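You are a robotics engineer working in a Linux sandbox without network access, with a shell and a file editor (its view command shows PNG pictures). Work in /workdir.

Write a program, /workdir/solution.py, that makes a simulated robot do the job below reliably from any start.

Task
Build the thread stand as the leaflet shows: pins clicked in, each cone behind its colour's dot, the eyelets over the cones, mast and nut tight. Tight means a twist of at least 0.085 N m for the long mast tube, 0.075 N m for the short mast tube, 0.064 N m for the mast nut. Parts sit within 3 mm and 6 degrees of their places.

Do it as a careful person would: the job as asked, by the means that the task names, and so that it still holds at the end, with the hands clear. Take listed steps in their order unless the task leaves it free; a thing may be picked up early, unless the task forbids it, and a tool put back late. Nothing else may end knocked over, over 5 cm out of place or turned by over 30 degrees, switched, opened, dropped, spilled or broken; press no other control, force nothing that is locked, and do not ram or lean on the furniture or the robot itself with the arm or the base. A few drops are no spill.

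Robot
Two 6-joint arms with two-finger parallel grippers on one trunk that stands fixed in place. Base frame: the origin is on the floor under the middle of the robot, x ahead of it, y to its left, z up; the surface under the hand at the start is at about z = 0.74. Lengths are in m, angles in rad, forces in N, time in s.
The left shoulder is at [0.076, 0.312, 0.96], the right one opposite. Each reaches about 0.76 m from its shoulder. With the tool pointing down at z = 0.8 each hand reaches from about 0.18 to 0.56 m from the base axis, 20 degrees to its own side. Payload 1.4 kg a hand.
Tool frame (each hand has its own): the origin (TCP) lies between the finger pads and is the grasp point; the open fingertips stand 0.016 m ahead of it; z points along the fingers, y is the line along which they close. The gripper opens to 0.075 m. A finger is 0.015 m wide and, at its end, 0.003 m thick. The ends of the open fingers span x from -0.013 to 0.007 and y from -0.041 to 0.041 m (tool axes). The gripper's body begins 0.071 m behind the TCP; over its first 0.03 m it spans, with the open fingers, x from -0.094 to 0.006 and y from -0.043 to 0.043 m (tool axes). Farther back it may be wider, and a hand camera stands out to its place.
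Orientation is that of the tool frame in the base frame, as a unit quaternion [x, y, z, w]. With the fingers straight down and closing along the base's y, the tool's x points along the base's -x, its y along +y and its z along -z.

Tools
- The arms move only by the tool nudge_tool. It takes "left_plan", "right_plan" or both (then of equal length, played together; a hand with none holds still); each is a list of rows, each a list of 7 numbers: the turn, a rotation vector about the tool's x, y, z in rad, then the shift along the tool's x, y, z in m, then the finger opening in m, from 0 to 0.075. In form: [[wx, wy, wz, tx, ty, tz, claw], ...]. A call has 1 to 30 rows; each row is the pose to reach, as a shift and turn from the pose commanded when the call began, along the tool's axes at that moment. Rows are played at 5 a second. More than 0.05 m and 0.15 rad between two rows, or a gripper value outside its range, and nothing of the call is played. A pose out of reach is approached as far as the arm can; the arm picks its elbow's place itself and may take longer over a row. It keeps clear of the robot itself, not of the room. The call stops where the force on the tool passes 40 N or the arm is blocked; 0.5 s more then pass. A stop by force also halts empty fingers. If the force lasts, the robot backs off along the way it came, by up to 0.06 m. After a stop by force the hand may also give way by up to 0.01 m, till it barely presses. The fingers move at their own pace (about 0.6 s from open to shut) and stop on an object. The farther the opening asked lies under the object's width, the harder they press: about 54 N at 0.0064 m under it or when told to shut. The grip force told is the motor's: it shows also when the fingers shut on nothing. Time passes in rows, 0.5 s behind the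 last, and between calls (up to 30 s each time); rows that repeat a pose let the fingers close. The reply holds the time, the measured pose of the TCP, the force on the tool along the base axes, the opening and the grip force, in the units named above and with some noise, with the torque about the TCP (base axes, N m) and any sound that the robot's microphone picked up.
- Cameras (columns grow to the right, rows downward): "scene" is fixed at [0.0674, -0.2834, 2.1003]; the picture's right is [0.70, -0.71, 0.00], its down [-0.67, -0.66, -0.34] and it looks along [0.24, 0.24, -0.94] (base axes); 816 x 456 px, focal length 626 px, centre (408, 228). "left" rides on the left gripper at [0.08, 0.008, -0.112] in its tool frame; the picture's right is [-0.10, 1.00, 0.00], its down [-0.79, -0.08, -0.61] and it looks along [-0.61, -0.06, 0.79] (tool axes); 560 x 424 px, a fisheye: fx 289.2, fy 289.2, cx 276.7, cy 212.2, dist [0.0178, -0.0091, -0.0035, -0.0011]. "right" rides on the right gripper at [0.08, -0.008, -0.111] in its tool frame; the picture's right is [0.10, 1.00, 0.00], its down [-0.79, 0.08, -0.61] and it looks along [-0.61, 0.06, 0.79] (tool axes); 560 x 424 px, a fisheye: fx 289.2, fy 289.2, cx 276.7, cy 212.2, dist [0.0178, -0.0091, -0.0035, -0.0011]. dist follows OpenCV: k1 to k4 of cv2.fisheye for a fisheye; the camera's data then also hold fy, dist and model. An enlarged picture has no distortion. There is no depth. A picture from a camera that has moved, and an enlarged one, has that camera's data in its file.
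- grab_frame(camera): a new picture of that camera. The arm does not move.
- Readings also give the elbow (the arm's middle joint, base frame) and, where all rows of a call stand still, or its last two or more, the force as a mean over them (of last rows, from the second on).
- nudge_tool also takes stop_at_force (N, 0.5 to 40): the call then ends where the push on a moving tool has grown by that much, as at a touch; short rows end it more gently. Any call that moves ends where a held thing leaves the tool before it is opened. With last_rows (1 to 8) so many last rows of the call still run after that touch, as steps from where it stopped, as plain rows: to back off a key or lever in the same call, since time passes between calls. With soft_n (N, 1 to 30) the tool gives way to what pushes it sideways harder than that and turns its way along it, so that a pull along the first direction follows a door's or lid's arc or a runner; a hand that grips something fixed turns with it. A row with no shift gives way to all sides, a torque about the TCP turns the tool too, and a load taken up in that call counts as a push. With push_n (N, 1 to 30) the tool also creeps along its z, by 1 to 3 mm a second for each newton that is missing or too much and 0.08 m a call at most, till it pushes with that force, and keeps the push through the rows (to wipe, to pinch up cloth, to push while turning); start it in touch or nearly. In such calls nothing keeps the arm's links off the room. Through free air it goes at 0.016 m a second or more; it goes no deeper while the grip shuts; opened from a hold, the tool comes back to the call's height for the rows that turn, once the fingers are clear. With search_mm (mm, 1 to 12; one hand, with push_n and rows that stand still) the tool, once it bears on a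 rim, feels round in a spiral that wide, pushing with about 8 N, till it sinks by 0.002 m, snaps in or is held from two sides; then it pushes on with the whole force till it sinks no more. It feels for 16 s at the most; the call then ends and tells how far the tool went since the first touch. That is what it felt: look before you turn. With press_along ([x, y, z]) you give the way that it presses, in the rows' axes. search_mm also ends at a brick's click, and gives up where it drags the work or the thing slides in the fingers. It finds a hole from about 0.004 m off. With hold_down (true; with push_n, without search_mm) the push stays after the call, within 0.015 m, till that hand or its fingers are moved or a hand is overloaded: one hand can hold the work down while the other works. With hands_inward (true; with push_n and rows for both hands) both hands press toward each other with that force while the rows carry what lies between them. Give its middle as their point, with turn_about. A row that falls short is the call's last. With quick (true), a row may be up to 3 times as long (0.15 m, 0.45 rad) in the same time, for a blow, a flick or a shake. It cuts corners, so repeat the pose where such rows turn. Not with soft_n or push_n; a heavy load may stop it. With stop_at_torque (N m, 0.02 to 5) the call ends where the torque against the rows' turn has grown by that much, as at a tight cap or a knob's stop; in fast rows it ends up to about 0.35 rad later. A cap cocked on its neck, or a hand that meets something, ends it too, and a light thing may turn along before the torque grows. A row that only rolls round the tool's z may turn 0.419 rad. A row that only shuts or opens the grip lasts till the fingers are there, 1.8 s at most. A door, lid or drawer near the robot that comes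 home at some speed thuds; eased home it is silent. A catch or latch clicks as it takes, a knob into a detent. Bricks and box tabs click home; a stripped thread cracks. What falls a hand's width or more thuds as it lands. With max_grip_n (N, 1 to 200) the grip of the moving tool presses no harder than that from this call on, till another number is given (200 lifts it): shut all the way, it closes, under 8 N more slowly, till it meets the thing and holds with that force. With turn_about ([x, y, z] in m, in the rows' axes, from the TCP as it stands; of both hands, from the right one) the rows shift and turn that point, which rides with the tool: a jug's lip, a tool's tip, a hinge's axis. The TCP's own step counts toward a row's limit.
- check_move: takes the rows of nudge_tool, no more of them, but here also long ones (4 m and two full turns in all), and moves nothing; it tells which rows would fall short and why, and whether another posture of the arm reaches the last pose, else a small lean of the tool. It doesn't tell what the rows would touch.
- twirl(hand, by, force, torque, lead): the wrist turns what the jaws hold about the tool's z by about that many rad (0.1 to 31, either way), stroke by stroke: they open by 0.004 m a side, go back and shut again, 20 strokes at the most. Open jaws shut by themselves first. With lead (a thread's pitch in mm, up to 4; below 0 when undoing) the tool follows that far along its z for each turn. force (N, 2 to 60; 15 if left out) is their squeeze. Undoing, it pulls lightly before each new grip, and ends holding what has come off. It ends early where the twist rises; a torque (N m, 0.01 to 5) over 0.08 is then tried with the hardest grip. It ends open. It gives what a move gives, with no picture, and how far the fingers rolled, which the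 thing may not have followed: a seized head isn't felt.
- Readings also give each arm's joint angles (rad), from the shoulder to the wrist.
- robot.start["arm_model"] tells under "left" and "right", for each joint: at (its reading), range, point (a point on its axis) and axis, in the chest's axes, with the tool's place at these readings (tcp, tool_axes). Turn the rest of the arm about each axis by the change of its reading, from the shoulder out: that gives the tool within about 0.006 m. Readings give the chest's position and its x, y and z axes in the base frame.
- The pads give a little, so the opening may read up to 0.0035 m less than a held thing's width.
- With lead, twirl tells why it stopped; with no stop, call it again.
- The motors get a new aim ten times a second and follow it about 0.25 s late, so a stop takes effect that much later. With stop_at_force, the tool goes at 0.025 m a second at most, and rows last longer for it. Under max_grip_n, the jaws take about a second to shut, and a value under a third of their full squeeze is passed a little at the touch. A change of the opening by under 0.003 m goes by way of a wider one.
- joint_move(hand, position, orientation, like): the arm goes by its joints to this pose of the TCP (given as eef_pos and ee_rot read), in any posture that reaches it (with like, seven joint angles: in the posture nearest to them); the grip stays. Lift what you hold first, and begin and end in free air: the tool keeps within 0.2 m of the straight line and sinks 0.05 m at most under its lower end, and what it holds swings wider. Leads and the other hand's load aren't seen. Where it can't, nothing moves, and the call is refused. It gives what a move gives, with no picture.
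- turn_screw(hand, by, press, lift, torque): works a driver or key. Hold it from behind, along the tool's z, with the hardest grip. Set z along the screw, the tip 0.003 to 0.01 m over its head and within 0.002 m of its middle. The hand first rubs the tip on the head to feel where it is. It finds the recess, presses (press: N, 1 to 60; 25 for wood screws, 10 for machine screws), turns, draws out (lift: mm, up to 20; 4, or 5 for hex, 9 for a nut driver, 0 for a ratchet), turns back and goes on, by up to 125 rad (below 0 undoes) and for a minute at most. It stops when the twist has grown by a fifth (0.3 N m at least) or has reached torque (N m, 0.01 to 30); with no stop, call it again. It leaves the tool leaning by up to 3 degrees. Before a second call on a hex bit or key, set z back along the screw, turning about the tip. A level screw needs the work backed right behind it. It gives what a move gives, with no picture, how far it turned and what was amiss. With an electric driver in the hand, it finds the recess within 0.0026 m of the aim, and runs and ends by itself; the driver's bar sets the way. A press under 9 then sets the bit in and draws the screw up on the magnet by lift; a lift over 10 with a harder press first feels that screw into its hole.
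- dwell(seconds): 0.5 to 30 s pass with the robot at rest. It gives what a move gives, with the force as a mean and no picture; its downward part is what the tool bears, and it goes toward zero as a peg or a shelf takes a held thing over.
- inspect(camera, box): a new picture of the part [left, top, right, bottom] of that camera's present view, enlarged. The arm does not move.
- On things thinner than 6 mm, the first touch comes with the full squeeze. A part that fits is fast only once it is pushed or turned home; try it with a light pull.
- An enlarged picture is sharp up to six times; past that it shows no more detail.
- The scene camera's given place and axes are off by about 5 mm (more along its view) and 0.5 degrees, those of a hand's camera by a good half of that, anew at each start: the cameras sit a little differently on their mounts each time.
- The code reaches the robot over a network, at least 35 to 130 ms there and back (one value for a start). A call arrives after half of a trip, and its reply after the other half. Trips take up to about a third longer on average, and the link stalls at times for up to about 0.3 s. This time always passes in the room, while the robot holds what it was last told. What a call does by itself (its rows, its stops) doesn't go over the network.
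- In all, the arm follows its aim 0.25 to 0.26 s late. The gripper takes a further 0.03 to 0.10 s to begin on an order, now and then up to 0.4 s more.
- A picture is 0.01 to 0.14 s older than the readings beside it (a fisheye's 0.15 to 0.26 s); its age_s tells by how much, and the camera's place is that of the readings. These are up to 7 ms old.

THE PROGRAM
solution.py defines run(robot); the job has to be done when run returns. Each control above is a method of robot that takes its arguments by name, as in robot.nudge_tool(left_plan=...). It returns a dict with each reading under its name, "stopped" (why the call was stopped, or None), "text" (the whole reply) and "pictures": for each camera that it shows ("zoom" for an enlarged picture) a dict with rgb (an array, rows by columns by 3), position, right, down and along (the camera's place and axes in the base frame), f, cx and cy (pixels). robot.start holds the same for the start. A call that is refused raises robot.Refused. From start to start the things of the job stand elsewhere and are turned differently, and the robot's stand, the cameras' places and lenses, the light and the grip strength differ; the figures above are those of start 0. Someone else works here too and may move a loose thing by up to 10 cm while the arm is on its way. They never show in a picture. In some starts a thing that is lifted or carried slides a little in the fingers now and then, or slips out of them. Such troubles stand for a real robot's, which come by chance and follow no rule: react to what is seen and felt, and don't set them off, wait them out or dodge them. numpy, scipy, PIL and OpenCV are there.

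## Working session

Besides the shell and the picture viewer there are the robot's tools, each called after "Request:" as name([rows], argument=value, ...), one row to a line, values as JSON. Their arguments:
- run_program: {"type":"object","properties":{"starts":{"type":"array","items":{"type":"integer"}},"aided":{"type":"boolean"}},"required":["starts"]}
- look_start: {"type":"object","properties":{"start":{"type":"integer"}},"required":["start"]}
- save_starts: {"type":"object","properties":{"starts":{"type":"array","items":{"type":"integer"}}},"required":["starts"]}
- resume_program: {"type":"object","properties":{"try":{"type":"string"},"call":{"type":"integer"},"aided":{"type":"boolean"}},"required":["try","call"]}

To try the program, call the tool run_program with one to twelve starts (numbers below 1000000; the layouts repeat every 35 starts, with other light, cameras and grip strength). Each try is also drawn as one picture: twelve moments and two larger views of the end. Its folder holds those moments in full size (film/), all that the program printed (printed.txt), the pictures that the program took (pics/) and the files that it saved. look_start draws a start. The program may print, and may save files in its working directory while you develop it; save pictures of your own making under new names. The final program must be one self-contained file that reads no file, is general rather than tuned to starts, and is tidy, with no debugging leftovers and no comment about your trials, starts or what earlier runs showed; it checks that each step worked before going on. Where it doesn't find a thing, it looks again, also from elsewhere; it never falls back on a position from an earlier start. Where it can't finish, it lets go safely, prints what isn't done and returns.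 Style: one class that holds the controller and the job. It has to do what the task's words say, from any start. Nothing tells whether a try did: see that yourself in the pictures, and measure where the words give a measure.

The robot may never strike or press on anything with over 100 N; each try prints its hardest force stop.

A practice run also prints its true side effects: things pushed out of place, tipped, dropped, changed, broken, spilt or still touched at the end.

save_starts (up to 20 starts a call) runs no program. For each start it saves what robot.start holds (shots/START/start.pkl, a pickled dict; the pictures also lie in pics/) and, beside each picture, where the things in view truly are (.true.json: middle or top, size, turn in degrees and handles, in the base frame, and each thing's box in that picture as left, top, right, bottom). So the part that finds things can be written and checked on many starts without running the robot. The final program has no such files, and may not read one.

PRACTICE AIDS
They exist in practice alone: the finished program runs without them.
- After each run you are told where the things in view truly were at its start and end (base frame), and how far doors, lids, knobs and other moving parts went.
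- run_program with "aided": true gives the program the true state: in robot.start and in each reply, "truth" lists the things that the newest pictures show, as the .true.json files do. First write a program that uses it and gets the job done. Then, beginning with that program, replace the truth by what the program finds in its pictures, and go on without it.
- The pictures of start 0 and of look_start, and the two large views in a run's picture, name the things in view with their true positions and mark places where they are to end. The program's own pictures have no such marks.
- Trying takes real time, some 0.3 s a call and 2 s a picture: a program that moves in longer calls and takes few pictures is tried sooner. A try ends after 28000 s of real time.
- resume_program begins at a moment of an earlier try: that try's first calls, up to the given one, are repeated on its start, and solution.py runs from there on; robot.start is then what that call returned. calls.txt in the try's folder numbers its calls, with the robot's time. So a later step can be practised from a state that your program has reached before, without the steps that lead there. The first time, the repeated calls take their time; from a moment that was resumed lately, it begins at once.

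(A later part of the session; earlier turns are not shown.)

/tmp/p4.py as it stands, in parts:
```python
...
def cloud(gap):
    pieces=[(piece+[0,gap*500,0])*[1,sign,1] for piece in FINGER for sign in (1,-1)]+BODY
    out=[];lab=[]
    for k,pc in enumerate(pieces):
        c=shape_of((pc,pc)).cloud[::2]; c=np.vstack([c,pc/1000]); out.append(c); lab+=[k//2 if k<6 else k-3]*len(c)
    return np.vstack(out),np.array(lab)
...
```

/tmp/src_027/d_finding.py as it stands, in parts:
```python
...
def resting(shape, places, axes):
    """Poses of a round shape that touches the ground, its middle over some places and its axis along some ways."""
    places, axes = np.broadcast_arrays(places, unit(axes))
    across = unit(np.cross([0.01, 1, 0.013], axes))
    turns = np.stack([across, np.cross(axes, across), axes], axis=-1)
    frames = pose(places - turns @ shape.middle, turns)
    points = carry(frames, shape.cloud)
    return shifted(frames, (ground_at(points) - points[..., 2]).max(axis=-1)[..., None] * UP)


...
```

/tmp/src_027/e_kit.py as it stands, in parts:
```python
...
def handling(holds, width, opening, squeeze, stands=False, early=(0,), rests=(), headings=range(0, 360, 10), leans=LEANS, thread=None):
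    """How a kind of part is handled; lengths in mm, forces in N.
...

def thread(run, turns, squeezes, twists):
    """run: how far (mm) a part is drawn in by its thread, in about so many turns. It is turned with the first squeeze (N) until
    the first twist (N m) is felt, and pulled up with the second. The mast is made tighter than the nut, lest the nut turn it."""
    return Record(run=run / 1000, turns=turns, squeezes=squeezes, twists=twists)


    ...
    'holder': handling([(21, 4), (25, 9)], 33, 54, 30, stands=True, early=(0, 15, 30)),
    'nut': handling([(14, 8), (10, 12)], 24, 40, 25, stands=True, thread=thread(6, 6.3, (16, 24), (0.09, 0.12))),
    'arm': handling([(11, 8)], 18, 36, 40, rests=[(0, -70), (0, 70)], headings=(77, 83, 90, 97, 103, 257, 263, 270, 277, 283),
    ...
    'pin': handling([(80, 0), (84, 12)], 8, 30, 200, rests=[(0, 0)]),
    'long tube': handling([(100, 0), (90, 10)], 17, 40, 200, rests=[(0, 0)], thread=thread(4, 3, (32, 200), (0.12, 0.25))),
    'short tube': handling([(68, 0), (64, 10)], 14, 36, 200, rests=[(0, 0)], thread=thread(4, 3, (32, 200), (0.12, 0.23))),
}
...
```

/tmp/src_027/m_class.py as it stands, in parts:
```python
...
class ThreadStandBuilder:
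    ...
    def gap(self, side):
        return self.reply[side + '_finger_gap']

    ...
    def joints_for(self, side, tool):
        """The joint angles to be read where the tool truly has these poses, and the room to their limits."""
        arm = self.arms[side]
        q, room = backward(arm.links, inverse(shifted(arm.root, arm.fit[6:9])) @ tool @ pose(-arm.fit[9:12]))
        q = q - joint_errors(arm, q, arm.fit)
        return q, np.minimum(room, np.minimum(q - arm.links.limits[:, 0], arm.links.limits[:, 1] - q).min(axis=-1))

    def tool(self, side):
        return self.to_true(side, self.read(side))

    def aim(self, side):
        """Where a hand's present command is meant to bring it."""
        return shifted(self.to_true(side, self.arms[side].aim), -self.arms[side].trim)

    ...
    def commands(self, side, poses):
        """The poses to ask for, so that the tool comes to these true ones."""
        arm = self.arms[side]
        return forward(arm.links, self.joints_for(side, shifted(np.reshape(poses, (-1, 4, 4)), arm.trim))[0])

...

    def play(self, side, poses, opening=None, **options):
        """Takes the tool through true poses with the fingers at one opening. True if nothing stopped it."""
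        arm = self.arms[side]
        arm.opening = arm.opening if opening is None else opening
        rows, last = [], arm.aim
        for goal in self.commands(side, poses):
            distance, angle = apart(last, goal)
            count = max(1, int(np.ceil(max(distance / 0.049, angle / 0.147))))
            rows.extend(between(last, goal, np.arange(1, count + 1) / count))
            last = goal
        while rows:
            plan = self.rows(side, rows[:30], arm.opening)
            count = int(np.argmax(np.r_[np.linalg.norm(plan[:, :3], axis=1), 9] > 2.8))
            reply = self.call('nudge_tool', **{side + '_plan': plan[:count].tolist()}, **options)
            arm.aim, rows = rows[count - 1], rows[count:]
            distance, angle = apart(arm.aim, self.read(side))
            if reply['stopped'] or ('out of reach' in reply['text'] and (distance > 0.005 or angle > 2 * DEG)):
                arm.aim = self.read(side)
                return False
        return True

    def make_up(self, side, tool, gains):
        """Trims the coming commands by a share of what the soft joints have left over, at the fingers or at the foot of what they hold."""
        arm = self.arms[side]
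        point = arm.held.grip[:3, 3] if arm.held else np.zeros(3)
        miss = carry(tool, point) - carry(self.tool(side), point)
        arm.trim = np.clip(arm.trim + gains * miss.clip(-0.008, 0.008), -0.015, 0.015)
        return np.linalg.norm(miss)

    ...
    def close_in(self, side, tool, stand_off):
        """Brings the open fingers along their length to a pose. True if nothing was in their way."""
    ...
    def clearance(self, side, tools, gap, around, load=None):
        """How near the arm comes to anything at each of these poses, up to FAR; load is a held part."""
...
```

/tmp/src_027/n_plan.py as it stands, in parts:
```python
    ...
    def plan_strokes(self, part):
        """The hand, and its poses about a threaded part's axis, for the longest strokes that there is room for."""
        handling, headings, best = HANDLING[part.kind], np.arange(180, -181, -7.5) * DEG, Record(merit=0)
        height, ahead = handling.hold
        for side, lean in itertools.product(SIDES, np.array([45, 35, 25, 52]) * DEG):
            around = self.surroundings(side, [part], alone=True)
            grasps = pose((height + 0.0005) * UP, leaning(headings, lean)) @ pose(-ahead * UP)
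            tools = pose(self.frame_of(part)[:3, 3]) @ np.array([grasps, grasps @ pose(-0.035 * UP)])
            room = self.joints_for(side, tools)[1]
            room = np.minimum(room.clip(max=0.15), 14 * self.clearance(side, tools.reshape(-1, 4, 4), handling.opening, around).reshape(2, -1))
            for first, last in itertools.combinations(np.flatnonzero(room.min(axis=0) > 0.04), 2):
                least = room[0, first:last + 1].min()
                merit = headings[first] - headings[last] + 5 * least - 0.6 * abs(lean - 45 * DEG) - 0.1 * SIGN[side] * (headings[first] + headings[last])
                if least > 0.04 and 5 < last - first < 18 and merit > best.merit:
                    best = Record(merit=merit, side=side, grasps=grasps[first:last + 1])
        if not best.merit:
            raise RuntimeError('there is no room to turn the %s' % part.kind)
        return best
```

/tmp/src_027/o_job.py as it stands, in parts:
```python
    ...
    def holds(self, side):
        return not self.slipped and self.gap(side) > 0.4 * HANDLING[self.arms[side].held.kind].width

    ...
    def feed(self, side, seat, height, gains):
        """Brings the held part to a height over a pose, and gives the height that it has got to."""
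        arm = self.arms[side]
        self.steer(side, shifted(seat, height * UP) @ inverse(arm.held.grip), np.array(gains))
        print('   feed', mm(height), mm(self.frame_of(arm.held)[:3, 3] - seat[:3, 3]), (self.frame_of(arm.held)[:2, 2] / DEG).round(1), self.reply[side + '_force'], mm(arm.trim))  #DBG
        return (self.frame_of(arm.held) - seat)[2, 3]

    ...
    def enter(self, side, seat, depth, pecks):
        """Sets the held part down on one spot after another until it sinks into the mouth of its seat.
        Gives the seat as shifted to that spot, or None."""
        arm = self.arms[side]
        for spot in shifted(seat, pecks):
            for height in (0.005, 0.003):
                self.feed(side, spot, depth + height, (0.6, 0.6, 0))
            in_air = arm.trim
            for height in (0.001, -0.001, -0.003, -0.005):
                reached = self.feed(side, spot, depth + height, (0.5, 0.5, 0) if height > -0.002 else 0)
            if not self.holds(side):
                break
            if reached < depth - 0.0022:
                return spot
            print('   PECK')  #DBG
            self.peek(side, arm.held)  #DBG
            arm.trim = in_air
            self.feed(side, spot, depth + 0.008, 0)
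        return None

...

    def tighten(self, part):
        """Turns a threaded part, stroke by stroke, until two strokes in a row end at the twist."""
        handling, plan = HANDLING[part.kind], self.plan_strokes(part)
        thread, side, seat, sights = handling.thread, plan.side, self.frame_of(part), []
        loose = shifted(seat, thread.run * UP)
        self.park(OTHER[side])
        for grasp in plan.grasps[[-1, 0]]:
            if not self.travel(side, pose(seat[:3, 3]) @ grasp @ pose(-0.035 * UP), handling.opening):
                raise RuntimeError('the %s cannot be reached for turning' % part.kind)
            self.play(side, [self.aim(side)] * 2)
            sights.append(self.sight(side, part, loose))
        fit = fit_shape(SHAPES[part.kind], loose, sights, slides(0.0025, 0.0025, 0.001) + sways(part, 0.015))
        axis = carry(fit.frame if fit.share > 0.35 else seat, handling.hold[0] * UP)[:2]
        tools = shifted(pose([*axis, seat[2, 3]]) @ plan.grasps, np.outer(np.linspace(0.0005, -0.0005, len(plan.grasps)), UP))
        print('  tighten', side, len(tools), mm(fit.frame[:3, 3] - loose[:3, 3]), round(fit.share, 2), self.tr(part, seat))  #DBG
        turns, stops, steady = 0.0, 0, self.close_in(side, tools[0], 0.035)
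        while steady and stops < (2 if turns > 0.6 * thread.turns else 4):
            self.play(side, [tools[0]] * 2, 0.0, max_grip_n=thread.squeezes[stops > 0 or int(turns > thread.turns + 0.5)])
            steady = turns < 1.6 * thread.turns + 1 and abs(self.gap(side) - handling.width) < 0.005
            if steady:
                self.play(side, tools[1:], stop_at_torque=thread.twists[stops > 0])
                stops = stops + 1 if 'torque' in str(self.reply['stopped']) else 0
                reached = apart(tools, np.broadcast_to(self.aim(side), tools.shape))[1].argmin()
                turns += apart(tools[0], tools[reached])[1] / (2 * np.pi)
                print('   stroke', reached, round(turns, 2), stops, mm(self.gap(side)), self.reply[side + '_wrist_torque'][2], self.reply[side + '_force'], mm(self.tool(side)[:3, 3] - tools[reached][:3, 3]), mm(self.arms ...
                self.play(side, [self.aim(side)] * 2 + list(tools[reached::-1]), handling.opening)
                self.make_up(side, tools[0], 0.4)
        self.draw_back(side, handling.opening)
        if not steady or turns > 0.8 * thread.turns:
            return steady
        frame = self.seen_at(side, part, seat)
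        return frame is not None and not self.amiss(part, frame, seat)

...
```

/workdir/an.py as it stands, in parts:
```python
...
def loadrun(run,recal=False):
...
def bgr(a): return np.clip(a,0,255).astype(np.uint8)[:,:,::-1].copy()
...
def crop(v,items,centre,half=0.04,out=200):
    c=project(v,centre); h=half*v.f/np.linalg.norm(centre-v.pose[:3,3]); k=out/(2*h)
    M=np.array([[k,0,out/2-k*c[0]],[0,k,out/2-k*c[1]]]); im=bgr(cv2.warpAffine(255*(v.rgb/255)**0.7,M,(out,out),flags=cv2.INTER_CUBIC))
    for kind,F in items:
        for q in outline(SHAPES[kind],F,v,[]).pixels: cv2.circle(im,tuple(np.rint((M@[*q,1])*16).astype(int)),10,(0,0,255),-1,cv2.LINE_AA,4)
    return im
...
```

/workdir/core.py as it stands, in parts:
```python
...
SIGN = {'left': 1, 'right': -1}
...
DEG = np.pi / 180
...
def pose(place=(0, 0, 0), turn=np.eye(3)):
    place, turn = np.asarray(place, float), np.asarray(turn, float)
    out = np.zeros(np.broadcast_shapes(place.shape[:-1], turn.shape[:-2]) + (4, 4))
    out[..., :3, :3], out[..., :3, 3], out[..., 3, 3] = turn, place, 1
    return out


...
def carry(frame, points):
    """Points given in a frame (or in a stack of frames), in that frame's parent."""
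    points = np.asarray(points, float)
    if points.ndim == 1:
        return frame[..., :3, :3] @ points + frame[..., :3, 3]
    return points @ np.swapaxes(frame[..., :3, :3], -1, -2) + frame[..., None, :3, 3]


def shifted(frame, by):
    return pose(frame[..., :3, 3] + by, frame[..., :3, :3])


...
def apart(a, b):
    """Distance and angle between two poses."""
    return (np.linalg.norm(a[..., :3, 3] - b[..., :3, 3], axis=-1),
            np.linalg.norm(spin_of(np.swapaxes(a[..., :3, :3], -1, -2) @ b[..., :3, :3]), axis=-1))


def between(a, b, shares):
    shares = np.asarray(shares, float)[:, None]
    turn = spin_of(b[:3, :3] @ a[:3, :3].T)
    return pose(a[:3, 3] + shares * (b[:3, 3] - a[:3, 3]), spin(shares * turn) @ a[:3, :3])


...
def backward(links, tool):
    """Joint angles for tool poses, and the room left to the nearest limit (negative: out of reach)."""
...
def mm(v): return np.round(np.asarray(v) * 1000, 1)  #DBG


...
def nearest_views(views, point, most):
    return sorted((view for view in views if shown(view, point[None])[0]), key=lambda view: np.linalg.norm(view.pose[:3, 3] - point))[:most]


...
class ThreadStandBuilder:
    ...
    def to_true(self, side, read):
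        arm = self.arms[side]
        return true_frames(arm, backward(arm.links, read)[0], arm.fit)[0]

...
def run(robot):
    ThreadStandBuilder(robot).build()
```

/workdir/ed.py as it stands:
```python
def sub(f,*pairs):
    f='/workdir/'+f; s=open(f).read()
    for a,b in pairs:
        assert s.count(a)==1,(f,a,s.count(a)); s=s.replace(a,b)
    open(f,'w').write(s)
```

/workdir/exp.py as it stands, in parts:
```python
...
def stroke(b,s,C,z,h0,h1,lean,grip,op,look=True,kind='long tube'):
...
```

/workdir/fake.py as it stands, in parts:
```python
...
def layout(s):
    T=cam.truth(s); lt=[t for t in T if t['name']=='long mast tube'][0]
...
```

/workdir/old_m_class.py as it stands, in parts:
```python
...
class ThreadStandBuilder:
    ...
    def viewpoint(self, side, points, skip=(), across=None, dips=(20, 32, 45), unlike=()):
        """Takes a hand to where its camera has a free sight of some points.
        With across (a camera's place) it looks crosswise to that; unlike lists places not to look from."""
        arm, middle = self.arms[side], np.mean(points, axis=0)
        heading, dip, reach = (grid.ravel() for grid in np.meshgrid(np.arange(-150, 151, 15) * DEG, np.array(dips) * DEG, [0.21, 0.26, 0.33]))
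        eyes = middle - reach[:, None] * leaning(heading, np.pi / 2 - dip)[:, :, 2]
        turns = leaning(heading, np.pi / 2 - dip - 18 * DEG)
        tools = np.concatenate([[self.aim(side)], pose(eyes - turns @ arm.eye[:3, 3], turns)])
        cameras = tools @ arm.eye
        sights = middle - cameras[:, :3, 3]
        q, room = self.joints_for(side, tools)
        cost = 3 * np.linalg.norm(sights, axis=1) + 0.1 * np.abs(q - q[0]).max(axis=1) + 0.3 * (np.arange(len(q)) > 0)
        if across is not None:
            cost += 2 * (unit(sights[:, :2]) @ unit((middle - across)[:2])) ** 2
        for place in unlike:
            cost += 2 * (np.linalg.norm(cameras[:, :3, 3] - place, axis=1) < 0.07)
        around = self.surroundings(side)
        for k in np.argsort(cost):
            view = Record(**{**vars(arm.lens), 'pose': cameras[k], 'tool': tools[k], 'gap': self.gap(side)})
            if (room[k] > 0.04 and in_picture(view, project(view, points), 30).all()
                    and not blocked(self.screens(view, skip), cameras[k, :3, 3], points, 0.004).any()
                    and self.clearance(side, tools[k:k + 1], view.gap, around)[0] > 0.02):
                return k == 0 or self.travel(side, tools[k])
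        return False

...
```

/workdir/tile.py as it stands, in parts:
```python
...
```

```bash
cd /workdir && cat /tmp/tq.py; python /tmp/tq.py 027_start267 | head -70; cat /tmp/s.py
```

```text
import sys; sys.path.insert(0,'/workdir')
from an import *
for run in sys.argv[1:]:
    D=pickle.load(open(f'/workdir/runs/{run}/log.pkl','rb')); L=D['log']; print(run)
    for i,(n,arg,r) in enumerate(L):
        if 'torque' in str(r.get('stopped')):
            s='left' if 'left_plan' in arg else 'right'
            def head(r): 
                R=Rotation.from_quat(r[s+'_ee_rot']).as_matrix(); return np.degrees(np.arctan2(-R[0,1],R[1,1]))
            def yaws(r): return {t['name'][:6]:t['yaw'] for t in r.get('truth') or [] if t['name'] in('thread guide arm','short mast tube','long mast tube','mast nut') and t['centre'][2]>0.82}
            a,c=L[i-1][2],L[i+1][2]; y0,y1,y2=yaws(a),yaws(r),yaws(c)
            print(' ',i+1,'lim',arg['stop_at_torque'],'grip',r[s+'_finger_force'],'dt %.1f'%(r['t']-a['t']),'tool %.1f'%((head(r)-head(a)+180)%360-180),'Tz',a[s+'_wrist_torque'][2],r[s+'_wrist_torque'][2],{k:(int((y1[k]-y0[k]+180)%360-180),int((y2[k]-y1[k]+180)%360-180)) for k in y1 if k in y0 and k in y2},r['stopped'][:150] if '-v' in sys.argv else r['stopped'][-60:])
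027_start267
  378 lim 0.12 grip 29.9 dt 1.4 tool -15.5 Tz -0.12 -0.18 {'long m': (-13, 0)} the amount asked; the commanded pose is now the measured one
  381 lim 0.25 grip 55.1 dt 1.2 tool -8.1 Tz -0.07 -0.13 {'long m': (-2, 0)} the amount asked; the commanded pose is now the measured one
  458 lim 0.12 grip 31.8 dt 1.3 tool -14.2 Tz -0.03 -0.11 {'long m': (0, 0), 'short ': (-15, 0)} the amount asked; the commanded pose is now the measured one
  461 lim 0.23 grip 54.7 dt 1.3 tool -10.4 Tz -0.04 -0.17 {'long m': (-5, 0), 'short ': (-5, 0)} the amount asked; the commanded pose is now the measured one
  1148 lim 0.09 grip 13.9 dt 3.5 tool -50.4 Tz -0.04 -0.04 {'thread': (0, 0), 'long m': (0, 0), 'short ': (0, 0), 'mast n': (-51, 0)} the amount asked; the commanded pose is now the measured one
  1151 lim 0.12 grip 21.2 dt 1.1 tool -6.5 Tz -0.03 -0.11 {'thread': (-2, 0), 'long m': (0, 0), 'short ': (-2, 0), 'mast n': (-7, 0)} the amount asked; the commanded pose is now the measured one
import re,sys
for f in sys.argv[1:]:
    out=[]; extra=[]
    for l in open(f):
        if re.match(r'^[a-z].* t \d',l) and 'call' in l: out.append([l.split(' t ')[0]+('*' if 'array' in l else ''),''])
        elif not out: continue
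        elif l.startswith('  pick'): out[-1][1]+='(%s)'%l.split()[-2]
        elif l.startswith('  hover'): out[-1][1]+='h'
        elif l.startswith('   held'): out[-1][1]+=l.split()[1]
        elif 'PECK' in l: out[-1][1]+='P'
        elif 'WIGGLE' in l: out[-1][1]+='W'
        elif l.startswith('    closer'): out[-1][1]+='c'
        elif l.startswith('   cand'): out[-1][1]+='?'
        elif l.startswith('  seen'): out[-1][1]+='s'
        elif l.startswith('  tighten'): out[-1][1]+='T'
        elif l.startswith('  plate'): out[-1][1]+=' plate'+re.sub(r'\s+',' ',l[l.index('['):].strip())
        elif '!!' in l: out[-1][1]+='!'
        elif 'heard' in l: out[-1][1]+='<'+l.split('heard ')[1].split(' call')[0].replace('snap','S')+'>'
        elif l.startswith(('Stopped','While','Trace')): extra.append(l.strip())
    print(f.split('/')[1],'; '.join(a+b for a,b in out),*extra)
```

```bash
cd /workdir && grep -E "stroke|tighten|^nut|^long|^short" runs/027_start267/out.txt | cut -c1-170 | head -70
```

```text
long tube t 536.3 call 304 right lean 45 1.2 [] 
  tighten left 18 [-0.5  0.1  0. ] 0.68 TRUE [-1.   0.   4.5] tilt 0 yaw -123
   stroke 17 0.35 0 16.0 0.07 [-1.8, -0.4, -0.1] [-0.5  0.4  0.5] [2.4 0.5 0.9]
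   stroke 17 0.71 0 15.9 0.02 [-2.6, 1.2, 0.1] [-0.3  0.4  0.6] [2.7 0.8 0.5]
   stroke 17 1.06 0 16.0 0.04 [-2.1, 0.7, 0.3] [-0.7  0.9  0.3] [2.7 0.9 0. ]
   stroke 17 1.42 0 16.0 0.01 [-4.3, 2.5, 0.5] [-0.1  0.4  0.6] [ 2.8  1.1 -0.1]
   stroke 17 1.77 0 16.0 0.04 [-4.1, 1.0, -1.1] [-0.3  0.3  0.4] [ 3.1  0.9 -0.1]
   stroke 17 2.12 0 16.0 0.01 [-3.2, 2.7, -1.2] [-0.3  0.1 -0.1] [ 3.1  1.3 -0.8]
   stroke 17 2.48 0 15.9 -0.01 [-4.7, 1.0, -0.4] [-0.5  0.7 -1. ] [ 3.   1.4 -0.9]
   stroke 17 2.83 0 16.1 0.04 [1.4, -0.5, 2.5] [-0.9 -0.1 -0.1] [ 2.7  1.6 -0.7]
   stroke 2 2.87 1 15.7 -0.18 [-1.6, 1.0, -0.5] [ 1.5 -1.1 -0. ] [ 2.6  1.6 -0.6]
   stroke 1 2.9 2 15.7 -0.13 [-1.0, 0.9, -2.3] [ 4.6 -1.6  1.1] [ 1.5  0.9 -0.5]
short tube t 713.8 call 389 right lean 38 1.2 [] 
  tighten left 18 [ 1.  -0.4 -1.2] 0.74 TRUE [-2.2  0.7  4. ] tilt 0 yaw -99
   stroke 17 0.35 0 12.8 0.04 [-2.1, 0.4, -0.7] [-1.   0.1 -1.3] [-0.8 -3.4 -2. ]
   stroke 17 0.71 0 12.7 0.03 [-3.3, 2.3, -0.2] [-0.5  1.  -1.3] [-0.6 -2.6 -1.5]
   stroke 17 1.06 0 12.8 0.03 [-4.1, 2.0, -0.2] [-0.4  0.7 -1.7] [-0.2 -2.2 -0.8]
   stroke 17 1.42 0 12.8 0.02 [-4.5, 2.2, -0.3] [0.  0.1 0.8] [-0.3 -1.7 -1.3]
   stroke 17 1.77 0 12.4 0.04 [-4.5, 1.7, -0.1] [-0.1  0.7 -2.1] [-0.6 -1.7 -1.3]
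   stroke 17 2.12 0 12.9 0.08 [-2.5, 1.1, -0.6] [-0.3  1.3 -1.9] [-0.9 -1.5 -1.1]
   stroke 17 2.48 0 12.8 0.01 [-1.7, 1.5, -0.5] [-1.   0.6  0. ] [-0.9 -1.4 -0.9]
   stroke 17 2.83 0 12.9 0.04 [-4.9, 2.1, 0.5] [-0.3  0.9 -1.6] [-0.7 -1.5 -0.7]
   stroke 2 2.87 1 12.8 -0.11 [-1.2, 3.2, -1.1] [ 0.9 -0.3 -0.2] [-0.5 -1.4 -0.6]
   stroke 1 2.9 2 12.6 -0.17 [-1.1, 3.3, 0.0] [ 1.  -0.3  1.2] [-0.3 -0.8 -0.8]
nut t 1690.6 call 1053 left lean 45 3.1 [] 
  tighten left 18 [ 3.   1.1 -0.1] 0.5 TRUE [-1.9  0.8  6. ] tilt 0 yaw 130
   stroke 17 0.35 0 23.2 0.04 [-3.5, 1.1, 0.2] [-0.2  0.8  0.2] [-0.3  0.2  0.3]
   stroke 17 0.71 0 23.3 0.08 [-4.6, 0.7, -0.6] [ 0.2 -0.3  0. ] [-0.6  0.1  0.2]
   stroke 17 1.06 0 23.2 0.03 [-3.5, 0.2, 0.2] [-0.  -0.2  1.3] [-0.4  0.2 -0. ]
   stroke 17 1.42 0 23.3 0.06 [-2.4, 0.8, 1.1] [-0.3 -0.5 -0.3] [-0.4 -0.4 -0.1]
   stroke 17 1.77 0 23.2 0.01 [-3.6, 1.1, 0.1] [-0.  -0.   0.4] [-0.5 -0.2 -0.3]
   stroke 17 2.12 0 23.6 0.08 [-3.0, 1.0, 0.3] [-0.1  0.3 -0.1] [-0.8 -0.1 -0.4]
   stroke 17 2.48 0 23.0 0.03 [-3.0, 1.1, 0.0] [-0.2  0.8 -0.3] [-0.4 -0.  -0.3]
   stroke 17 2.83 0 22.8 0.05 [-4.3, -0.1, -0.3] [ 0.4  0.6 -0.6] [-0.5  0.1 -0.7]
   stroke 17 3.19 0 23.0 0.03 [-2.3, -0.4, -0.4] [-0.6  0.3  0.8] [-0.3  0.2 -0.8]
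   stroke 17 3.54 0 23.2 0.01 [-0.5, -0.8, -0.1] [-0.4 -0.3 -0.2] [-0.3 -0.2 -0.4]
   stroke 17 3.9 0 22.9 0.06 [-2.8, 0.9, -0.4] [0.1 0.2 0. ] [ 0.1 -0.5 -0.5]
   stroke 17 4.25 0 22.8 0.03 [-4.7, 2.0, 0.3] [-0.2 -0.4 -0.5] [ 0.1 -0.8 -0.8]
   stroke 17 4.6 0 22.9 0.08 [-2.3, 0.4, 0.1] [-0.9 -0.3 -0.5] [-0.2 -0.6 -0.8]
   stroke 17 4.96 0 23.0 0.04 [-4.3, 1.0, 0.2] [-0.2  0.5 -0.1] [-0.3 -0.8 -0.3]
   stroke 17 5.31 0 23.5 0.04 [-1.1, -0.8, -0.2] [-0.7  0.4  0.2] [ 0.1 -0.9 -0.5]
   stroke 17 5.67 0 23.2 0.02 [-1.6, -2.2, -0.6] [-0.6 -0.1 -0.9] [-0.  -1.2 -0.2]
   stroke 17 6.02 0 23.1 0.08 [-4.3, 0.8, 0.4] [-0.6 -0.1 -0.1] [-0.4 -1.  -0.3]
   stroke 7 6.17 1 22.9 -0.04 [-1.2, 1.3, 0.3] [ 1.  -1.4  0.8] [-0.5 -1.1 -0.7]
   stroke 1 6.19 2 22.9 -0.11 [-0.9, 2.9, -4.0] [ 0.1 -0.9 -0.3] [-0.5 -0.3 -0.4]
```

```bash
cd /workdir && python - <<'E'
from ed import sub
sub('src/m_class.py',
('''    def play(self, side, poses, opening=None, **options):
        """Takes the tool through true poses with the fingers at one opening. True if nothing stopped it."""
        arm = self.arms[side]
        arm.opening = arm.opening if opening is None else opening
        rows, last = [], arm.aim
        for goal in self.commands(side, poses):
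            distance, angle = apart(last, goal)
            count = max(1, int(np.ceil(max(distance / 0.049, angle / 0.147))))
            rows.extend(between(last, goal, np.arange(1, count + 1) / count))
            last = goal
''','''    def play(self, side, poses, opening=None, pace=0.2, **options):
        """Takes the tool through true poses with the fingers at one opening. True if nothing stopped it.
        pace is the most that one of the big joints may turn in a row."""
        arm = self.arms[side]
        arm.opening = arm.opening if opening is None else opening
        rows = []
        for ends in itertools.pairwise([arm.aim, *self.commands(side, poses)]):
            (distance, angle), swing = apart(*ends), np.ptp(backward(arm.links, np.array(ends))[0][:, :4], axis=0).max()
            count = max(1, int(np.ceil(max(distance / 0.049, angle / 0.147, min(swing, 1) / pace))))
            rows.extend(between(*ends, np.arange(1, count + 1) / count))
'''))
sub('src/n_plan.py',
('''            room = self.joints_for(side, tools)[1]
            room = np.minimum(room.clip(max=0.15), 14 * self.clearance(side, tools.reshape(-1, 4, 4), handling.opening, around).reshape(2, -1))
            for first, last in itertools.combinations(np.flatnonzero(room.min(axis=0) > 0.04), 2):
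                least = room[0, first:last + 1].min()
                merit = headings[first] - headings[last] + 5 * least - 0.6 * abs(lean - 45 * DEG) - 0.1 * SIGN[side] * (headings[first] + headings[last])
''','''            q, room = self.joints_for(side, tools)
            room = np.minimum(room.clip(max=0.15), 14 * self.clearance(side, tools.reshape(-1, 4, 4), handling.opening, around).reshape(2, -1))
            swings = np.abs(np.diff(q[0, :, :4], axis=0)).max(axis=1).clip(0.13)
            for first, last in itertools.combinations(np.flatnonzero(room.min(axis=0) > 0.04), 2):
                least, ends = room[0, first:last + 1].min(), headings[[first, last]]
                merit = 1 + np.ptp(ends) + 5 * (least - swings[first:last].max()) - 0.6 * abs(lean - 45 * DEG) - 0.1 * SIGN[side] * ends.sum()
'''))
sub('src/o_job.py',
('''            in_air = arm.trim
            for height in (0.001, -0.001, -0.003, -0.005):
                reached = self.feed(side, spot, depth + height, (0.5, 0.5, 0) if height > -0.002 else 0)
            if not self.holds(side):
                break
            if reached < depth - 0.0022:
                return spot
''','''            in_air, height, reached = arm.trim, 0.001, 0.001
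            while height > min(reached, 0.001) - 0.0058 and reached > -0.0025:
                reached = self.feed(side, spot, depth + height, (0.5, 0.5, 0) if height > -0.002 else 0) - depth
                height -= 0.002
            if not self.holds(side):
                break
            if reached <= -0.0025:
                return spot
'''),
('''    def tighten(self, part):
        """Turns a threaded part, stroke by stroke, until two strokes in a row end at the twist."""
''','''    def stroke(self, side, tools, opening):
        """Turns what the fingers pinch through some poses, lets go there and comes back. The fingers slip once it is tight.
        Gives the twist that they last bore: the torque before they open, less the joints' friction that is left after."""
        self.play(side, [*tools[1:], tools[-1], tools[-1]], pace=0.08)
        twist = self.reply[side + '_wrist_torque'][2]
        print('   stroke', len(tools), mm(self.gap(side)), self.reply[side + '_finger_force'], twist, self.reply[side + '_force'], mm(self.tool(side)[:3, 3] - tools[-1][:3, 3]), mm(self.arms[side].trim), end=' ')  #DBG
        self.play(side, [self.aim(side)] * 2, opening)
        twist -= self.reply[side + '_wrist_torque'][2]
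        print('twist %.2f' % twist, [(t['name'][:6], t['yaw']) for t in self.truth if t['centre'][2] > 0.82 and 'cone' not in t['name']])  #DBG
        self.play(side, tools[::-1], pace=0.13)
        self.make_up(side, tools[0], 0.4)
        return twist

    def tighten(self, part):
        """Turns a threaded part, stroke by stroke, until two strokes in a row end with more than the twist that is asked."""
'''),
('''        turns, stops, steady = 0.0, 0, self.close_in(side, tools[0], 0.035)
        while steady and stops < (2 if turns > 0.6 * thread.turns else 4):
            self.play(side, [tools[0]] * 2, 0.0, max_grip_n=thread.squeezes[stops > 0 or int(turns > thread.turns + 0.5)])
            steady = turns < 1.6 * thread.turns + 1 and abs(self.gap(side) - handling.width) < 0.005
            if steady:
                self.play(side, tools[1:], stop_at_torque=thread.twists[stops > 0])
                stops = stops + 1 if 'torque' in str(self.reply['stopped']) else 0
                reached = apart(tools, np.broadcast_to(self.aim(side), tools.shape))[1].argmin()
                turns += apart(tools[0], tools[reached])[1] / (2 * np.pi)
                print('   stroke', reached, round(turns, 2), stops, mm(self.gap(side)), self.reply[side + '_wrist_torque'][2], self.reply[side + '_force'], mm(self.tool(side)[:3, 3] - tools[reached][:3, 3]), mm(self.arms[side].trim))  #DBG
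                self.play(side, [self.aim(side)] * 2 + list(tools[reached::-1]), handling.opening)
                self.make_up(side, tools[0], 0.4)
''','''        turns, tight, steady = 0.0, 0, self.close_in(side, tools[0], 0.035)
        while steady and tight < 2:
            self.play(side, [tools[0]] * 2, 0.0, max_grip_n=thread.squeeze * (1.4 if turns > thread.turns + 0.8 else 1))
            steady = turns < 1.6 * thread.turns + 1 and abs(self.gap(side) - handling.width) < 0.005
            if steady:
                sweep = tools[:6] if tight or turns > thread.turns else tools
                tight = tight + 1 if self.stroke(side, sweep, handling.opening) > 1.6 * thread.twist else 0
                turns += apart(sweep[0], sweep[-1])[1] / (2 * np.pi)
'''))
sub('src/e_kit.py',
('''def thread(run, turns, squeezes, twists):
    """run: how far (mm) a part is drawn in by its thread, in about so many turns. It is turned with the first squeeze (N) until
    the first twist (N m) is felt, and pulled up with the second. The mast is made tighter than the nut, lest the nut turn it."""
    return Record(run=run / 1000, turns=turns, squeezes=squeezes, twists=twists)
''','''def thread(run, turns, twist, squeeze):
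    """run: how far (mm) a part is drawn in by its thread, in about so many turns. twist: what counts as tight (N m).
    The squeeze (N) limits the twist that is given; the mast is made tighter than the nut, lest the nut turn it."""
    return Record(run=run / 1000, turns=turns, twist=twist, squeeze=squeeze)
'''),
('thread(6, 6.3, (16, 24), (0.09, 0.12))','thread(6, 6.3, 0.064, 22)'),
('thread(4, 3, (32, 200), (0.12, 0.25))','thread(4, 3, 0.085, 40)'),
('thread(4, 3, (32, 200), (0.12, 0.23))','thread(4, 3, 0.075, 44)'))
sub('src/d_finding.py',
('''    points = carry(frames, shape.cloud)
    return shifted(frames, (ground''','''    points = carry(frames, np.vstack([shape.cloud[::2], *shape.pieces]))
    return shifted(frames, (ground'''))
E
cat build.sh; cat ed.py; cat an.py; ls runs/027_start251 runs/027_start251/film
```

```text
#!/bin/bash
cd /workdir; cat src/[a-z]_*.py > core.py
def sub(f,*pairs):
    f='/workdir/'+f; s=open(f).read()
    for a,b in pairs:
        assert s.count(a)==1,(f,a,s.count(a)); s=s.replace(a,b)
    open(f,'w').write(s)
import sys; sys.path.insert(0,'/workdir')
from dev import *
from tile import tile
np.set_printoptions(precision=3,suppress=True,linewidth=200)
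def loadrun(run,recal=False):
    D=pickle.load(open(f'/workdir/runs/{run}/log.pkl','rb'))
    b=ThreadStandBuilder(Record(start=D['start']))
    for s in SIDES: b.arms[s].__dict__.update(D['arms'][s])
    V=[]
    import glob
    fs=sorted([f for f in glob.glob(f'/workdir/runs/{run}/pics/*.png') if not f.split('/')[-1].startswith('000')],key=lambda f:int(f.split('/')[-1].split('_')[0]))
    for k,d in enumerate(D['views']):
        v=Record(**d); V.append(v)
        if 'rgb' not in d:
            v.file=fs[k]; v.rgb=cv2.imread(fs[k])[:,:,::-1].copy()
            if v.whole: b.reply=v.reply; v.free=b.free_mask(v.side)
        v.whole=hasattr(v,'free') or d.get('whole',False); v.maps={}; v.pose0=v.pose; b.place_view(v)
        if hasattr(v,'free'): v.free=v.free.astype(np.float32)*unhidden(v,v.pose,b.trunk(v.side))
    if recal:
        import re
        for a in b.arms.values(): a.eye=a.mount; a.eye_shifts=[]; a.sightings=[]; a.fit=np.r_[a.fit[:9],np.zeros(9)]; a.masks.clear()
        for v in V[:recal if recal>1 else 24]:
            if not v.whole: break
            b.learn_from(v)
        for v in V:
            b.place_view(v)
            if v.whole and hasattr(v,'reply'): b.reply=v.reply; v.free=b.free_mask(v.side)*unhidden(v,v.pose,b.trunk(v.side))
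    b.reply=[r for n,a,r in D['log'] if 'left_eef_pos' in r][-1]; b.saved=D['parts']
    return b,V,D['log']
def bgr(a): return np.clip(a,0,255).astype(np.uint8)[:,:,::-1].copy()
def overlay(v,items,gain=0.8,scale=1):
    im=bgr(255*(v.rgb/255)**gain)
    if scale!=1: im=cv2.resize(im,None,fx=scale,fy=scale,interpolation=cv2.INTER_CUBIC)
    for kind,F in items:
        ln=outline(SHAPES[kind],F,v,[])
        for q in ln.pixels: cv2.circle(im,tuple(np.rint(((q+.5)*scale-.5)*16).astype(int)),10,(0,0,255),-1,cv2.LINE_AA,4)
    return im
def crop(v,items,centre,half=0.04,out=200):
    c=project(v,centre); h=half*v.f/np.linalg.norm(centre-v.pose[:3,3]); k=out/(2*h)
    M=np.array([[k,0,out/2-k*c[0]],[0,k,out/2-k*c[1]]]); im=bgr(cv2.warpAffine(255*(v.rgb/255)**0.7,M,(out,out),flags=cv2.INTER_CUBIC))
    for kind,F in items:
        for q in outline(SHAPES[kind],F,v,[]).pixels: cv2.circle(im,tuple(np.rint((M@[*q,1])*16).astype(int)),10,(0,0,255),-1,cv2.LINE_AA,4)
    return im
def sideview(v,origin,ex,ey,xr,yr,res,grid=0.01,gain=1):
    xs=np.arange(xr[0],xr[1],res); ys=np.arange(yr[1],yr[0],-res)
    P=np.array(origin)+xs[None,:,None]*np.array(ex)+ys[:,None,None]*np.array(ey)
    im=bgr(255*(np.maximum(sample(v.rgb,project(v,P)),0)/255)**(1/gain))
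    ov=im.copy()
    for k in range(int(np.ceil(xr[0]/grid)),int(xr[1]/grid)+1):
        x=int(round((k*grid-xr[0])/res)); cv2.line(ov,(x,0),(x,len(ys)),(0,255,255) if k else (0,0,255),1); cv2.putText(im,'%d'%round(k*grid*1000),(x+1,10),0,0.33,(255,0,255),1);cv2.putText(ov,'%d'%round(k*grid*1000),(x+1,10),0,0.33,(255,0,255),1)
    for k in range(int(np.ceil(yr[0]/grid)),int(yr[1]/grid)+1):
        y=int(round((yr[1]-k*grid)/res)); cv2.line(ov,(0,y),(len(xs),y),(0,255,255) if k else (0,0,255),1); cv2.putText(im,'%d'%round(k*grid*1000),(1,y-1),0,0.33,(255,0,255),1);cv2.putText(ov,'%d'%round(k*grid*1000),(1,y-1),0,0.33,(255,0,255),1)
    return cv2.addWeighted(im,0.7,ov,0.3,0)

def truth_of(run):
    import fake
    T,O=fake.layout(int(run.split('start')[1])%35); out=[]
    for t in T:
        if t['name'] in KIND:
            k=KIND[t['name']]; c=np.array(t['centre'])-O; col=None
            if k=='cone': col=[['green','red'],['blue','yellow']][int(c[0]>-0.098)][int(c[1]<-0.222)]
            out.append(Record(kind=k,centre=c,tilt=t['tilt'],yaw=t['yaw'],colour=col))
    return out

def restore(b,v):
    b.parts=v.state['parts']; b.stud=b.parts[0]; b.plate=v.state['plate']; b.reply=v.reply; b.searching=False
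    for k,a in b.arms.items(): a.held=b.parts[v.state['held'][k][0]] if v.state['held'][k] else None; a.aim=b.read(k)
runs/027_start251:
calls.txt
e0.pkl
e1.pkl
e2.pkl
e3.pkl
e4.pkl
e5.pkl
e6.pkl
e7.pkl
e8.pkl
e9.pkl
film
film.png
log.pkl
out.txt
pics
printed.txt
solution.py

runs/027_start251/film:
00_0s.png
01_50s.png
02_107s.png
03_167s.png
04_271s.png
05_425s.png
06_584s.png
07_900s.png
08_1052s.png
09_1232s.png
10_1528s.png
11_1708s.png
```

```bash
cd /workdir && python - <<'E'
import fake,numpy as np
for n in range(35):
    T,O=fake.layout(n)
    print(n,O.round(3),[(np.round((np.array(t['centre'])-O)*1000).astype(int).tolist(),t['tilt'],t['yaw']) for t in T if t['name']=='cone holder' and (t['tilt']>5 or t['centre'][0]-O[0]<-0.19)], [(t['name'][:8],np.round((np.array(t['centre'])-O)*1000).astype(int).tolist(),t['tilt']) for t in T if t['name'] in('mast nut','overlock cone') and t['tilt']>5])
E
grep -n -A14 "ROUGH" runs/027_start25[12]/out.txt | cut -c1-220 | head -80
```

```text
0 [ 0.505 -0.08   0.769] [([-207, 19, -6], 21, -134.0)] []
1 [ 0.505 -0.03   0.769] [([-207, 280, -6], 21, -159.0), ([-208, 194, -7], 20, 140.0)] []
2 [ 0.505 -0.13   0.769] [([-210, 258, -12], 0, -2.0), ([44, 340, -7], 19, -19.0)] []
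3 [ 0.505 -0.08   0.769] [([-211, 170, -12], 0, 135.0), ([-208, -30, -7], 20, 40.0)] []
4 [ 0.405 -0.03   0.769] [([-201, 47, -5], 31, 175.0)] []
5 [0.405 0.02  0.769] [([-208, 44, -7], 20, -141.0), ([-5, 340, -7], 19, 106.0)] []
6 [0.455 0.02  0.769] [([-127, 339, -7], 19, -45.0), ([-226, 70, -12], 97, -65.0)] []
7 [0.405 0.02  0.769] [([-229, 301, -12], 97, -105.0)] []
8 [ 0.405 -0.03   0.769] [([-195, 322, -5], 33, -119.0)] []
9 [0.505 0.07  0.769] [([-208, 7, -7], 20, 91.0)] []
10 [0.405 0.07  0.769] [([-209, 218, -12], 0, -167.0), ([120, 338, -7], 19, 124.0)] []
11 [ 0.405 -0.03   0.769] [([-209, 315, -7], 19, 123.0)] []
12 [ 0.455 -0.03   0.769] [([-208, 155, -6], 20, -70.0)] []
13 [0.405 0.02  0.769] [([-209, 91, -7], 19, -64.0), ([-116, 331, -5], 31, 26.0)] []
14 [ 0.505 -0.03   0.769] [([-211, 204, -12], 0, 34.0)] []
15 [ 0.505 -0.08   0.769] [([-208, 241, -7], 20, -107.0)] []
16 [0.405 0.02  0.769] [([-211, 27, -7], 18, -53.0), ([-209, 96, -7], 19, -85.0)] []
17 [0.455 0.02  0.769] [([-84, 348, -12], 97, 0.0)] []
18 [ 0.455 -0.03   0.769] [([-211, 86, -12], 0, -153.0)] []
19 [ 0.505 -0.08   0.769] [([-210, 242, -7], 19, -98.0), ([44, 339, -7], 20, -12.0), ([-139, 339, -7], 20, 149.0)] []
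20 [0.505 0.02  0.769] [([-210, 118, -12], 0, 67.0)] []
21 [0.405 0.02  0.769] [([-202, -18, -5], 28, -12.0), ([-138, 340, -7], 19, -122.0)] []
22 [ 0.355 -0.03   0.769] [([-171, 331, -5], 30, -23.0), ([51, 338, -7], 20, 75.0)] []
23 [0.405 0.02  0.769] [] []
24 [ 0.455 -0.03   0.769] [([-200, 333, -6], 22, 63.0), ([-204, 246, -6], 24, 131.0)] []
25 [ 0.505 -0.08   0.769] [([-208, 248, -7], 20, 94.0)] []
26 [ 0.455 -0.08   0.769] [([-207, 233, -6], 21, 31.0)] []
27 [0.455 0.07  0.769] [([-211, 170, -7], 18, -144.0), ([-210, -82, -12], 0, 168.0)] []
28 [ 0.405 -0.03   0.769] [([4, 342, -7], 18, 164.0), ([-142, 332, -5], 28, 3.0)] []
29 [ 0.455 -0.03   0.769] [([-207, 171, -6], 21, -96.0), ([-203, -77, -5], 26, -21.0), ([-210, 98, -7], 19, 70.0)] []
30 [0.405 0.02  0.769] [] []
31 [0.405 0.07  0.769] [([-210, 135, -7], 19, 112.0)] []
32 [ 0.405 -0.13   0.769] [] []
33 [0.455 0.07  0.769] [([-45, 338, -7], 20, -162.0), ([-209, 198, -7], 19, 41.0), ([94, 338, -6], 21, 81.0), ([-211, 63, -12], 0, 143.0)] []
34 [0.505 0.02  0.769] [([-212, 187, -7], 17, -179.0)] []
runs/027_start251/out.txt:502:holder t 1368.5 call 814 right lean 134 1.6 [array([-93.6, 187.5,   2.3])] ROUGH
runs/027_start251/out.txt-503-  pick right at [-208.8   68.    -6.6] axis [-0.97  0.15 -0.17] fit [1.7 2.2 0.6] 0.44 59
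runs/027_start251/out.txt-504-   heard thud call 824
runs/027_start251/out.txt-505-  shut 0.0 43.6 [-1.2 -0.4 -1. ] trim [-0.  -1.  -0.8] TRUE [231.6 -38.4  28.1] tilt 0 yaw -89
runs/027_start251/out.txt-506-Stopped: a holder is not to be found. Not done: holder, blue cone, red cone, green cone, yellow cone, arm, nut.
--
runs/027_start252/out.txt:496:holder t 1338.1 call 823 left lean 123 2.3 [array([-93.8, 186.7,   2.5])] ROUGH
runs/027_start252/out.txt-497-  pick left at [-211.3  298.5   -8.5] axis [-0.96  0.2  -0.18] fit [-3.7 -1.8 -0.1] 0.14 69
runs/027_start252/out.txt-498-   cand holder None [-228.  301.  -12.] 99 0.47 TRUE [-1.2 -0.1 -0.3] tilt 97 yaw -105
runs/027_start252/out.txt-499-    closer ('left', 'right') 0 [-227.8  301.1  -11.7] 98 0.00 TRUE [-1.2 -0.1 -0.3] tilt 97 yaw -105
runs/027_start252/out.txt-500-   cand holder None [-228.  301.  -11.] 102 0.56 TRUE [-1.2 -0.3 -0.8] tilt 97 yaw -105
runs/027_start252/out.txt-501-    closer ('left', 'right') 0 [-227.8  301.3  -11.2] 102 0.00 TRUE [-1.2 -0.3 -0.8] tilt 97 yaw -105
runs/027_start252/out.txt-502-   watch cone yellow 1 0.62 TRUE [-1.6 -0.1 -0.7] tilt 0 yaw 6
runs/027_start252/out.txt-503-   watch cone green 1 0.58 TRUE [-1.3  0.6 -1.5] tilt 0 yaw -90
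runs/027_start252/out.txt-504-   watch cone red 1 0.61 TRUE [-1.6  0.7 -2.2] tilt 0 yaw -90
runs/027_start252/out.txt-505-   watch cone blue 1 0.59 TRUE [-1.3  0.3 -0.9] tilt 0 yaw -90
runs/027_start252/out.txt-506-   watch holder None 0 0.0 TRUE [-1.2 -0.3 -0.8] tilt 97 yaw -105
runs/027_start252/out.txt:507:holder t 1444.3 call 876 left lean 125 2.3 [array([-93.9, 186.5,   3.4])] ROUGH
runs/027_start252/out.txt-508-  pick left at [-211.7  297.8   -7.6] axis [-0.95  0.21 -0.22] fit [-4.  -0.9 -0.9] 0.12 71
runs/027_start252/out.txt-509-   heard thud, thud call 887
runs/027_start252/out.txt-510-  shut 0.0 13.3 [-2.5 -1.3  1.3] trim [-5.4 -1.2 -3.1] TRUE [ 228.8 -270.3   31.2] tilt 2 yaw 152
runs/027_start252/out.txt-511-   cand holder None [ -66. -216.   -1.] 100 0.39 TRUE [ 65.3 116.5  20.5] tilt 1 yaw 45
runs/027_start252/out.txt-512-    closer ('left', 'right') 0 [ -66.3 -215.5   -0.5] 100 0.00 TRUE [ 65.3 116.5  20.5] tilt 1 yaw 45
runs/027_start252/out.txt-513-   cand holder None [ -65. -216.   -1.] 0 0.37 TRUE [ 64.  116.7  21.2] tilt 1 yaw 45
runs/027_start252/out.txt-514-    closer ('left', 'right') 0 [ -65.  -215.7   -1.2] 0 0.00 TRUE [ 64.  116.7  21.2] tilt 1 yaw 45
runs/027_start252/out.txt-515-   cand holder None [-144. -231.   -0.] 177 0.34 TRUE [143.5 132.2  20.5] tilt 1 yaw 45
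runs/027_start252/out.txt-516-    closer ('left', 'right') 0 [-144.5 -231.2   -0.5] 176 0.00 TRUE [143.5 132.2  20.5] tilt 1 yaw 45
runs/027_start252/out.txt-517-   cand holder None [ -53. -219.   -0.] 103 0.38 TRUE [ 51.6 119.9  20.5] tilt 1 yaw 45
runs/027_start252/out.txt-518-    closer ('left', 'right') 0 [ -52.6 -218.9   -0.5] 103 0.00 TRUE [ 51.6 119.9  20.5] tilt 1 yaw 45
runs/027_start252/out.txt-519-   cand holder None [-135. -233.    6.] 41 0.31 TRUE [133.8 134.2  14.4] tilt 1 yaw 45
runs/027_start252/out.txt-520-    closer ('left', 'right') 0 [-134.8 -233.2    5.6] 41 0.00 TRUE [133.8 134.2  14.4] tilt 1 yaw 45
runs/027_start252/out.txt-521-   cand holder None [ -54. -218.    1.] 108 0.38 TRUE [ 53.1 118.7  19.4] tilt 1 yaw 45
```

```bash
cd /workdir && ./build.sh && python - <<'E'
from an import *
ims=[]
for run,call in(('027_start251',824),('027_start252',887)):
    b,V,L=loadrun(run)
    vs=[v for v in V if v.n<call][-1:]
    for v in vs:
        print(run,v.n,v.side,v.whole,v.rgb.shape,mm(v.tool[:3,3]),v.tool[:3,:3].round(2).tolist(),mm(v.pose[:3,3]))
        ims.append(cv2.resize(bgr(255*(v.rgb/255)**0.6),(560,424)))
    vs=[v for v in V if v.whole and v.n<call]
    P=np.array([-0.227,0.07,-0.012]) if '251' in run else np.array([-0.229,0.301,-0.012])
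    near=nearest_views(vs,P,30); print([(v.n,mm(v.pose[:3,3]).tolist()) for v in near])
    for v in near[:6]: ims.append(crop(v,[],P,0.07,280))
    for i in range(call-12,call+1):
        n,a,r=L[i-1]
        s='right' if '251' in run else 'left'
        if n=='nudge_tool': print(i,len(a[s+'_plan']),a[s+'_plan'][-1][-1],r['t'],mm(b.to_true(s,pose(r[s+'_eef_pos'],Rotation.from_quat(r[s+'_ee_rot']).as_matrix()))[:3,3]),r[s+'_force'],r[s+'_finger_gap'],r.get('heard'),[(mm(np.array(t['centre'])-fake.layout(int(run[-3:])%35)[1]).tolist(),t['tilt'],t['yaw']) for t in r.get('truth') or [] if t['name']=='cone holder' and t['tilt']>30] if (fake:=__import__('fake')) else 0)
big=[i for i in ims if i.shape[0]==424]; sm=[i for i in ims if i.shape[0]==280]
while len(sm)%4: sm.append(np.zeros((280,280,3),np.uint8))
cv2.imwrite('/tmp/v.png',np.vstack([np.hstack(big)]+[np.hstack(sm[k:k+4]) for k in range(0,len(sm),4)]))
E
```

```text
027_start251 817 right False (560, 560, 3) [-199.8   53.3   36.3] [[0.68, -0.5, -0.53], [-0.4, -0.86, 0.31], [-0.62, 0.01, -0.79]] [-84.2  -1.   73.9]
[(774, [-338.1, 104.8, 242.7]), (770, [-119.7, 12.7, 243.6]), (101, [-273.0, 85.2, 268.0]), (722, [-325.5, 129.9, 248.8]), (728, [-114.7, 131.5, 250.3]), (801, [-307.2, 84.7, 272.5]), (720, [-279.0, 148.9, 280.1]), (553, [-359.9, 189.1, 240.9]), (13, [-281.3, 304.6, 183.2]), (799, [-308.1, 206.1, 269.7]), (555, [-227.2, 100.3, 310.6]), (718, [-308.6, 209.0, 271.6]), (557, [-213.8, 210.3, 284.0]), (777, [-333.7, -119.3, 249.7]), (107, [-282.8, -139.3, 250.8]), (803, [-325.5, 171.8, 298.9]), (810, [-299.0, -52.4, 299.6]), (104, [-69.4, -84.5, 252.0]), (795, [-143.0, 230.0, 284.0]), (806, [-116.6, 265.2, 252.8]), (714, [-139.6, 230.7, 283.3]), (53, [-241.0, 200.2, 310.6]), (725, [-147.0, 348.8, 193.0]), (797, [-64.5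, 21.9, 309.1]), (716, [-65.5, 22.7, 312.3]), (5, [-16.5, 315.5, 165.3]), (72, [-232.7, -208.9, 249.2]), (551, [-233.1, 280.2, 307.9]), (28, [27.4, -23.9, 262.9]), (11, [57.0, 135.2, 243.7])]Traceback (most recent call last):
  File "<stdin>", line 16, in <module>
KeyError: 'right_plan'
```

View /tmp/v.png

```text
The path /tmp/v.png does not exist. Please provide a valid path.
```

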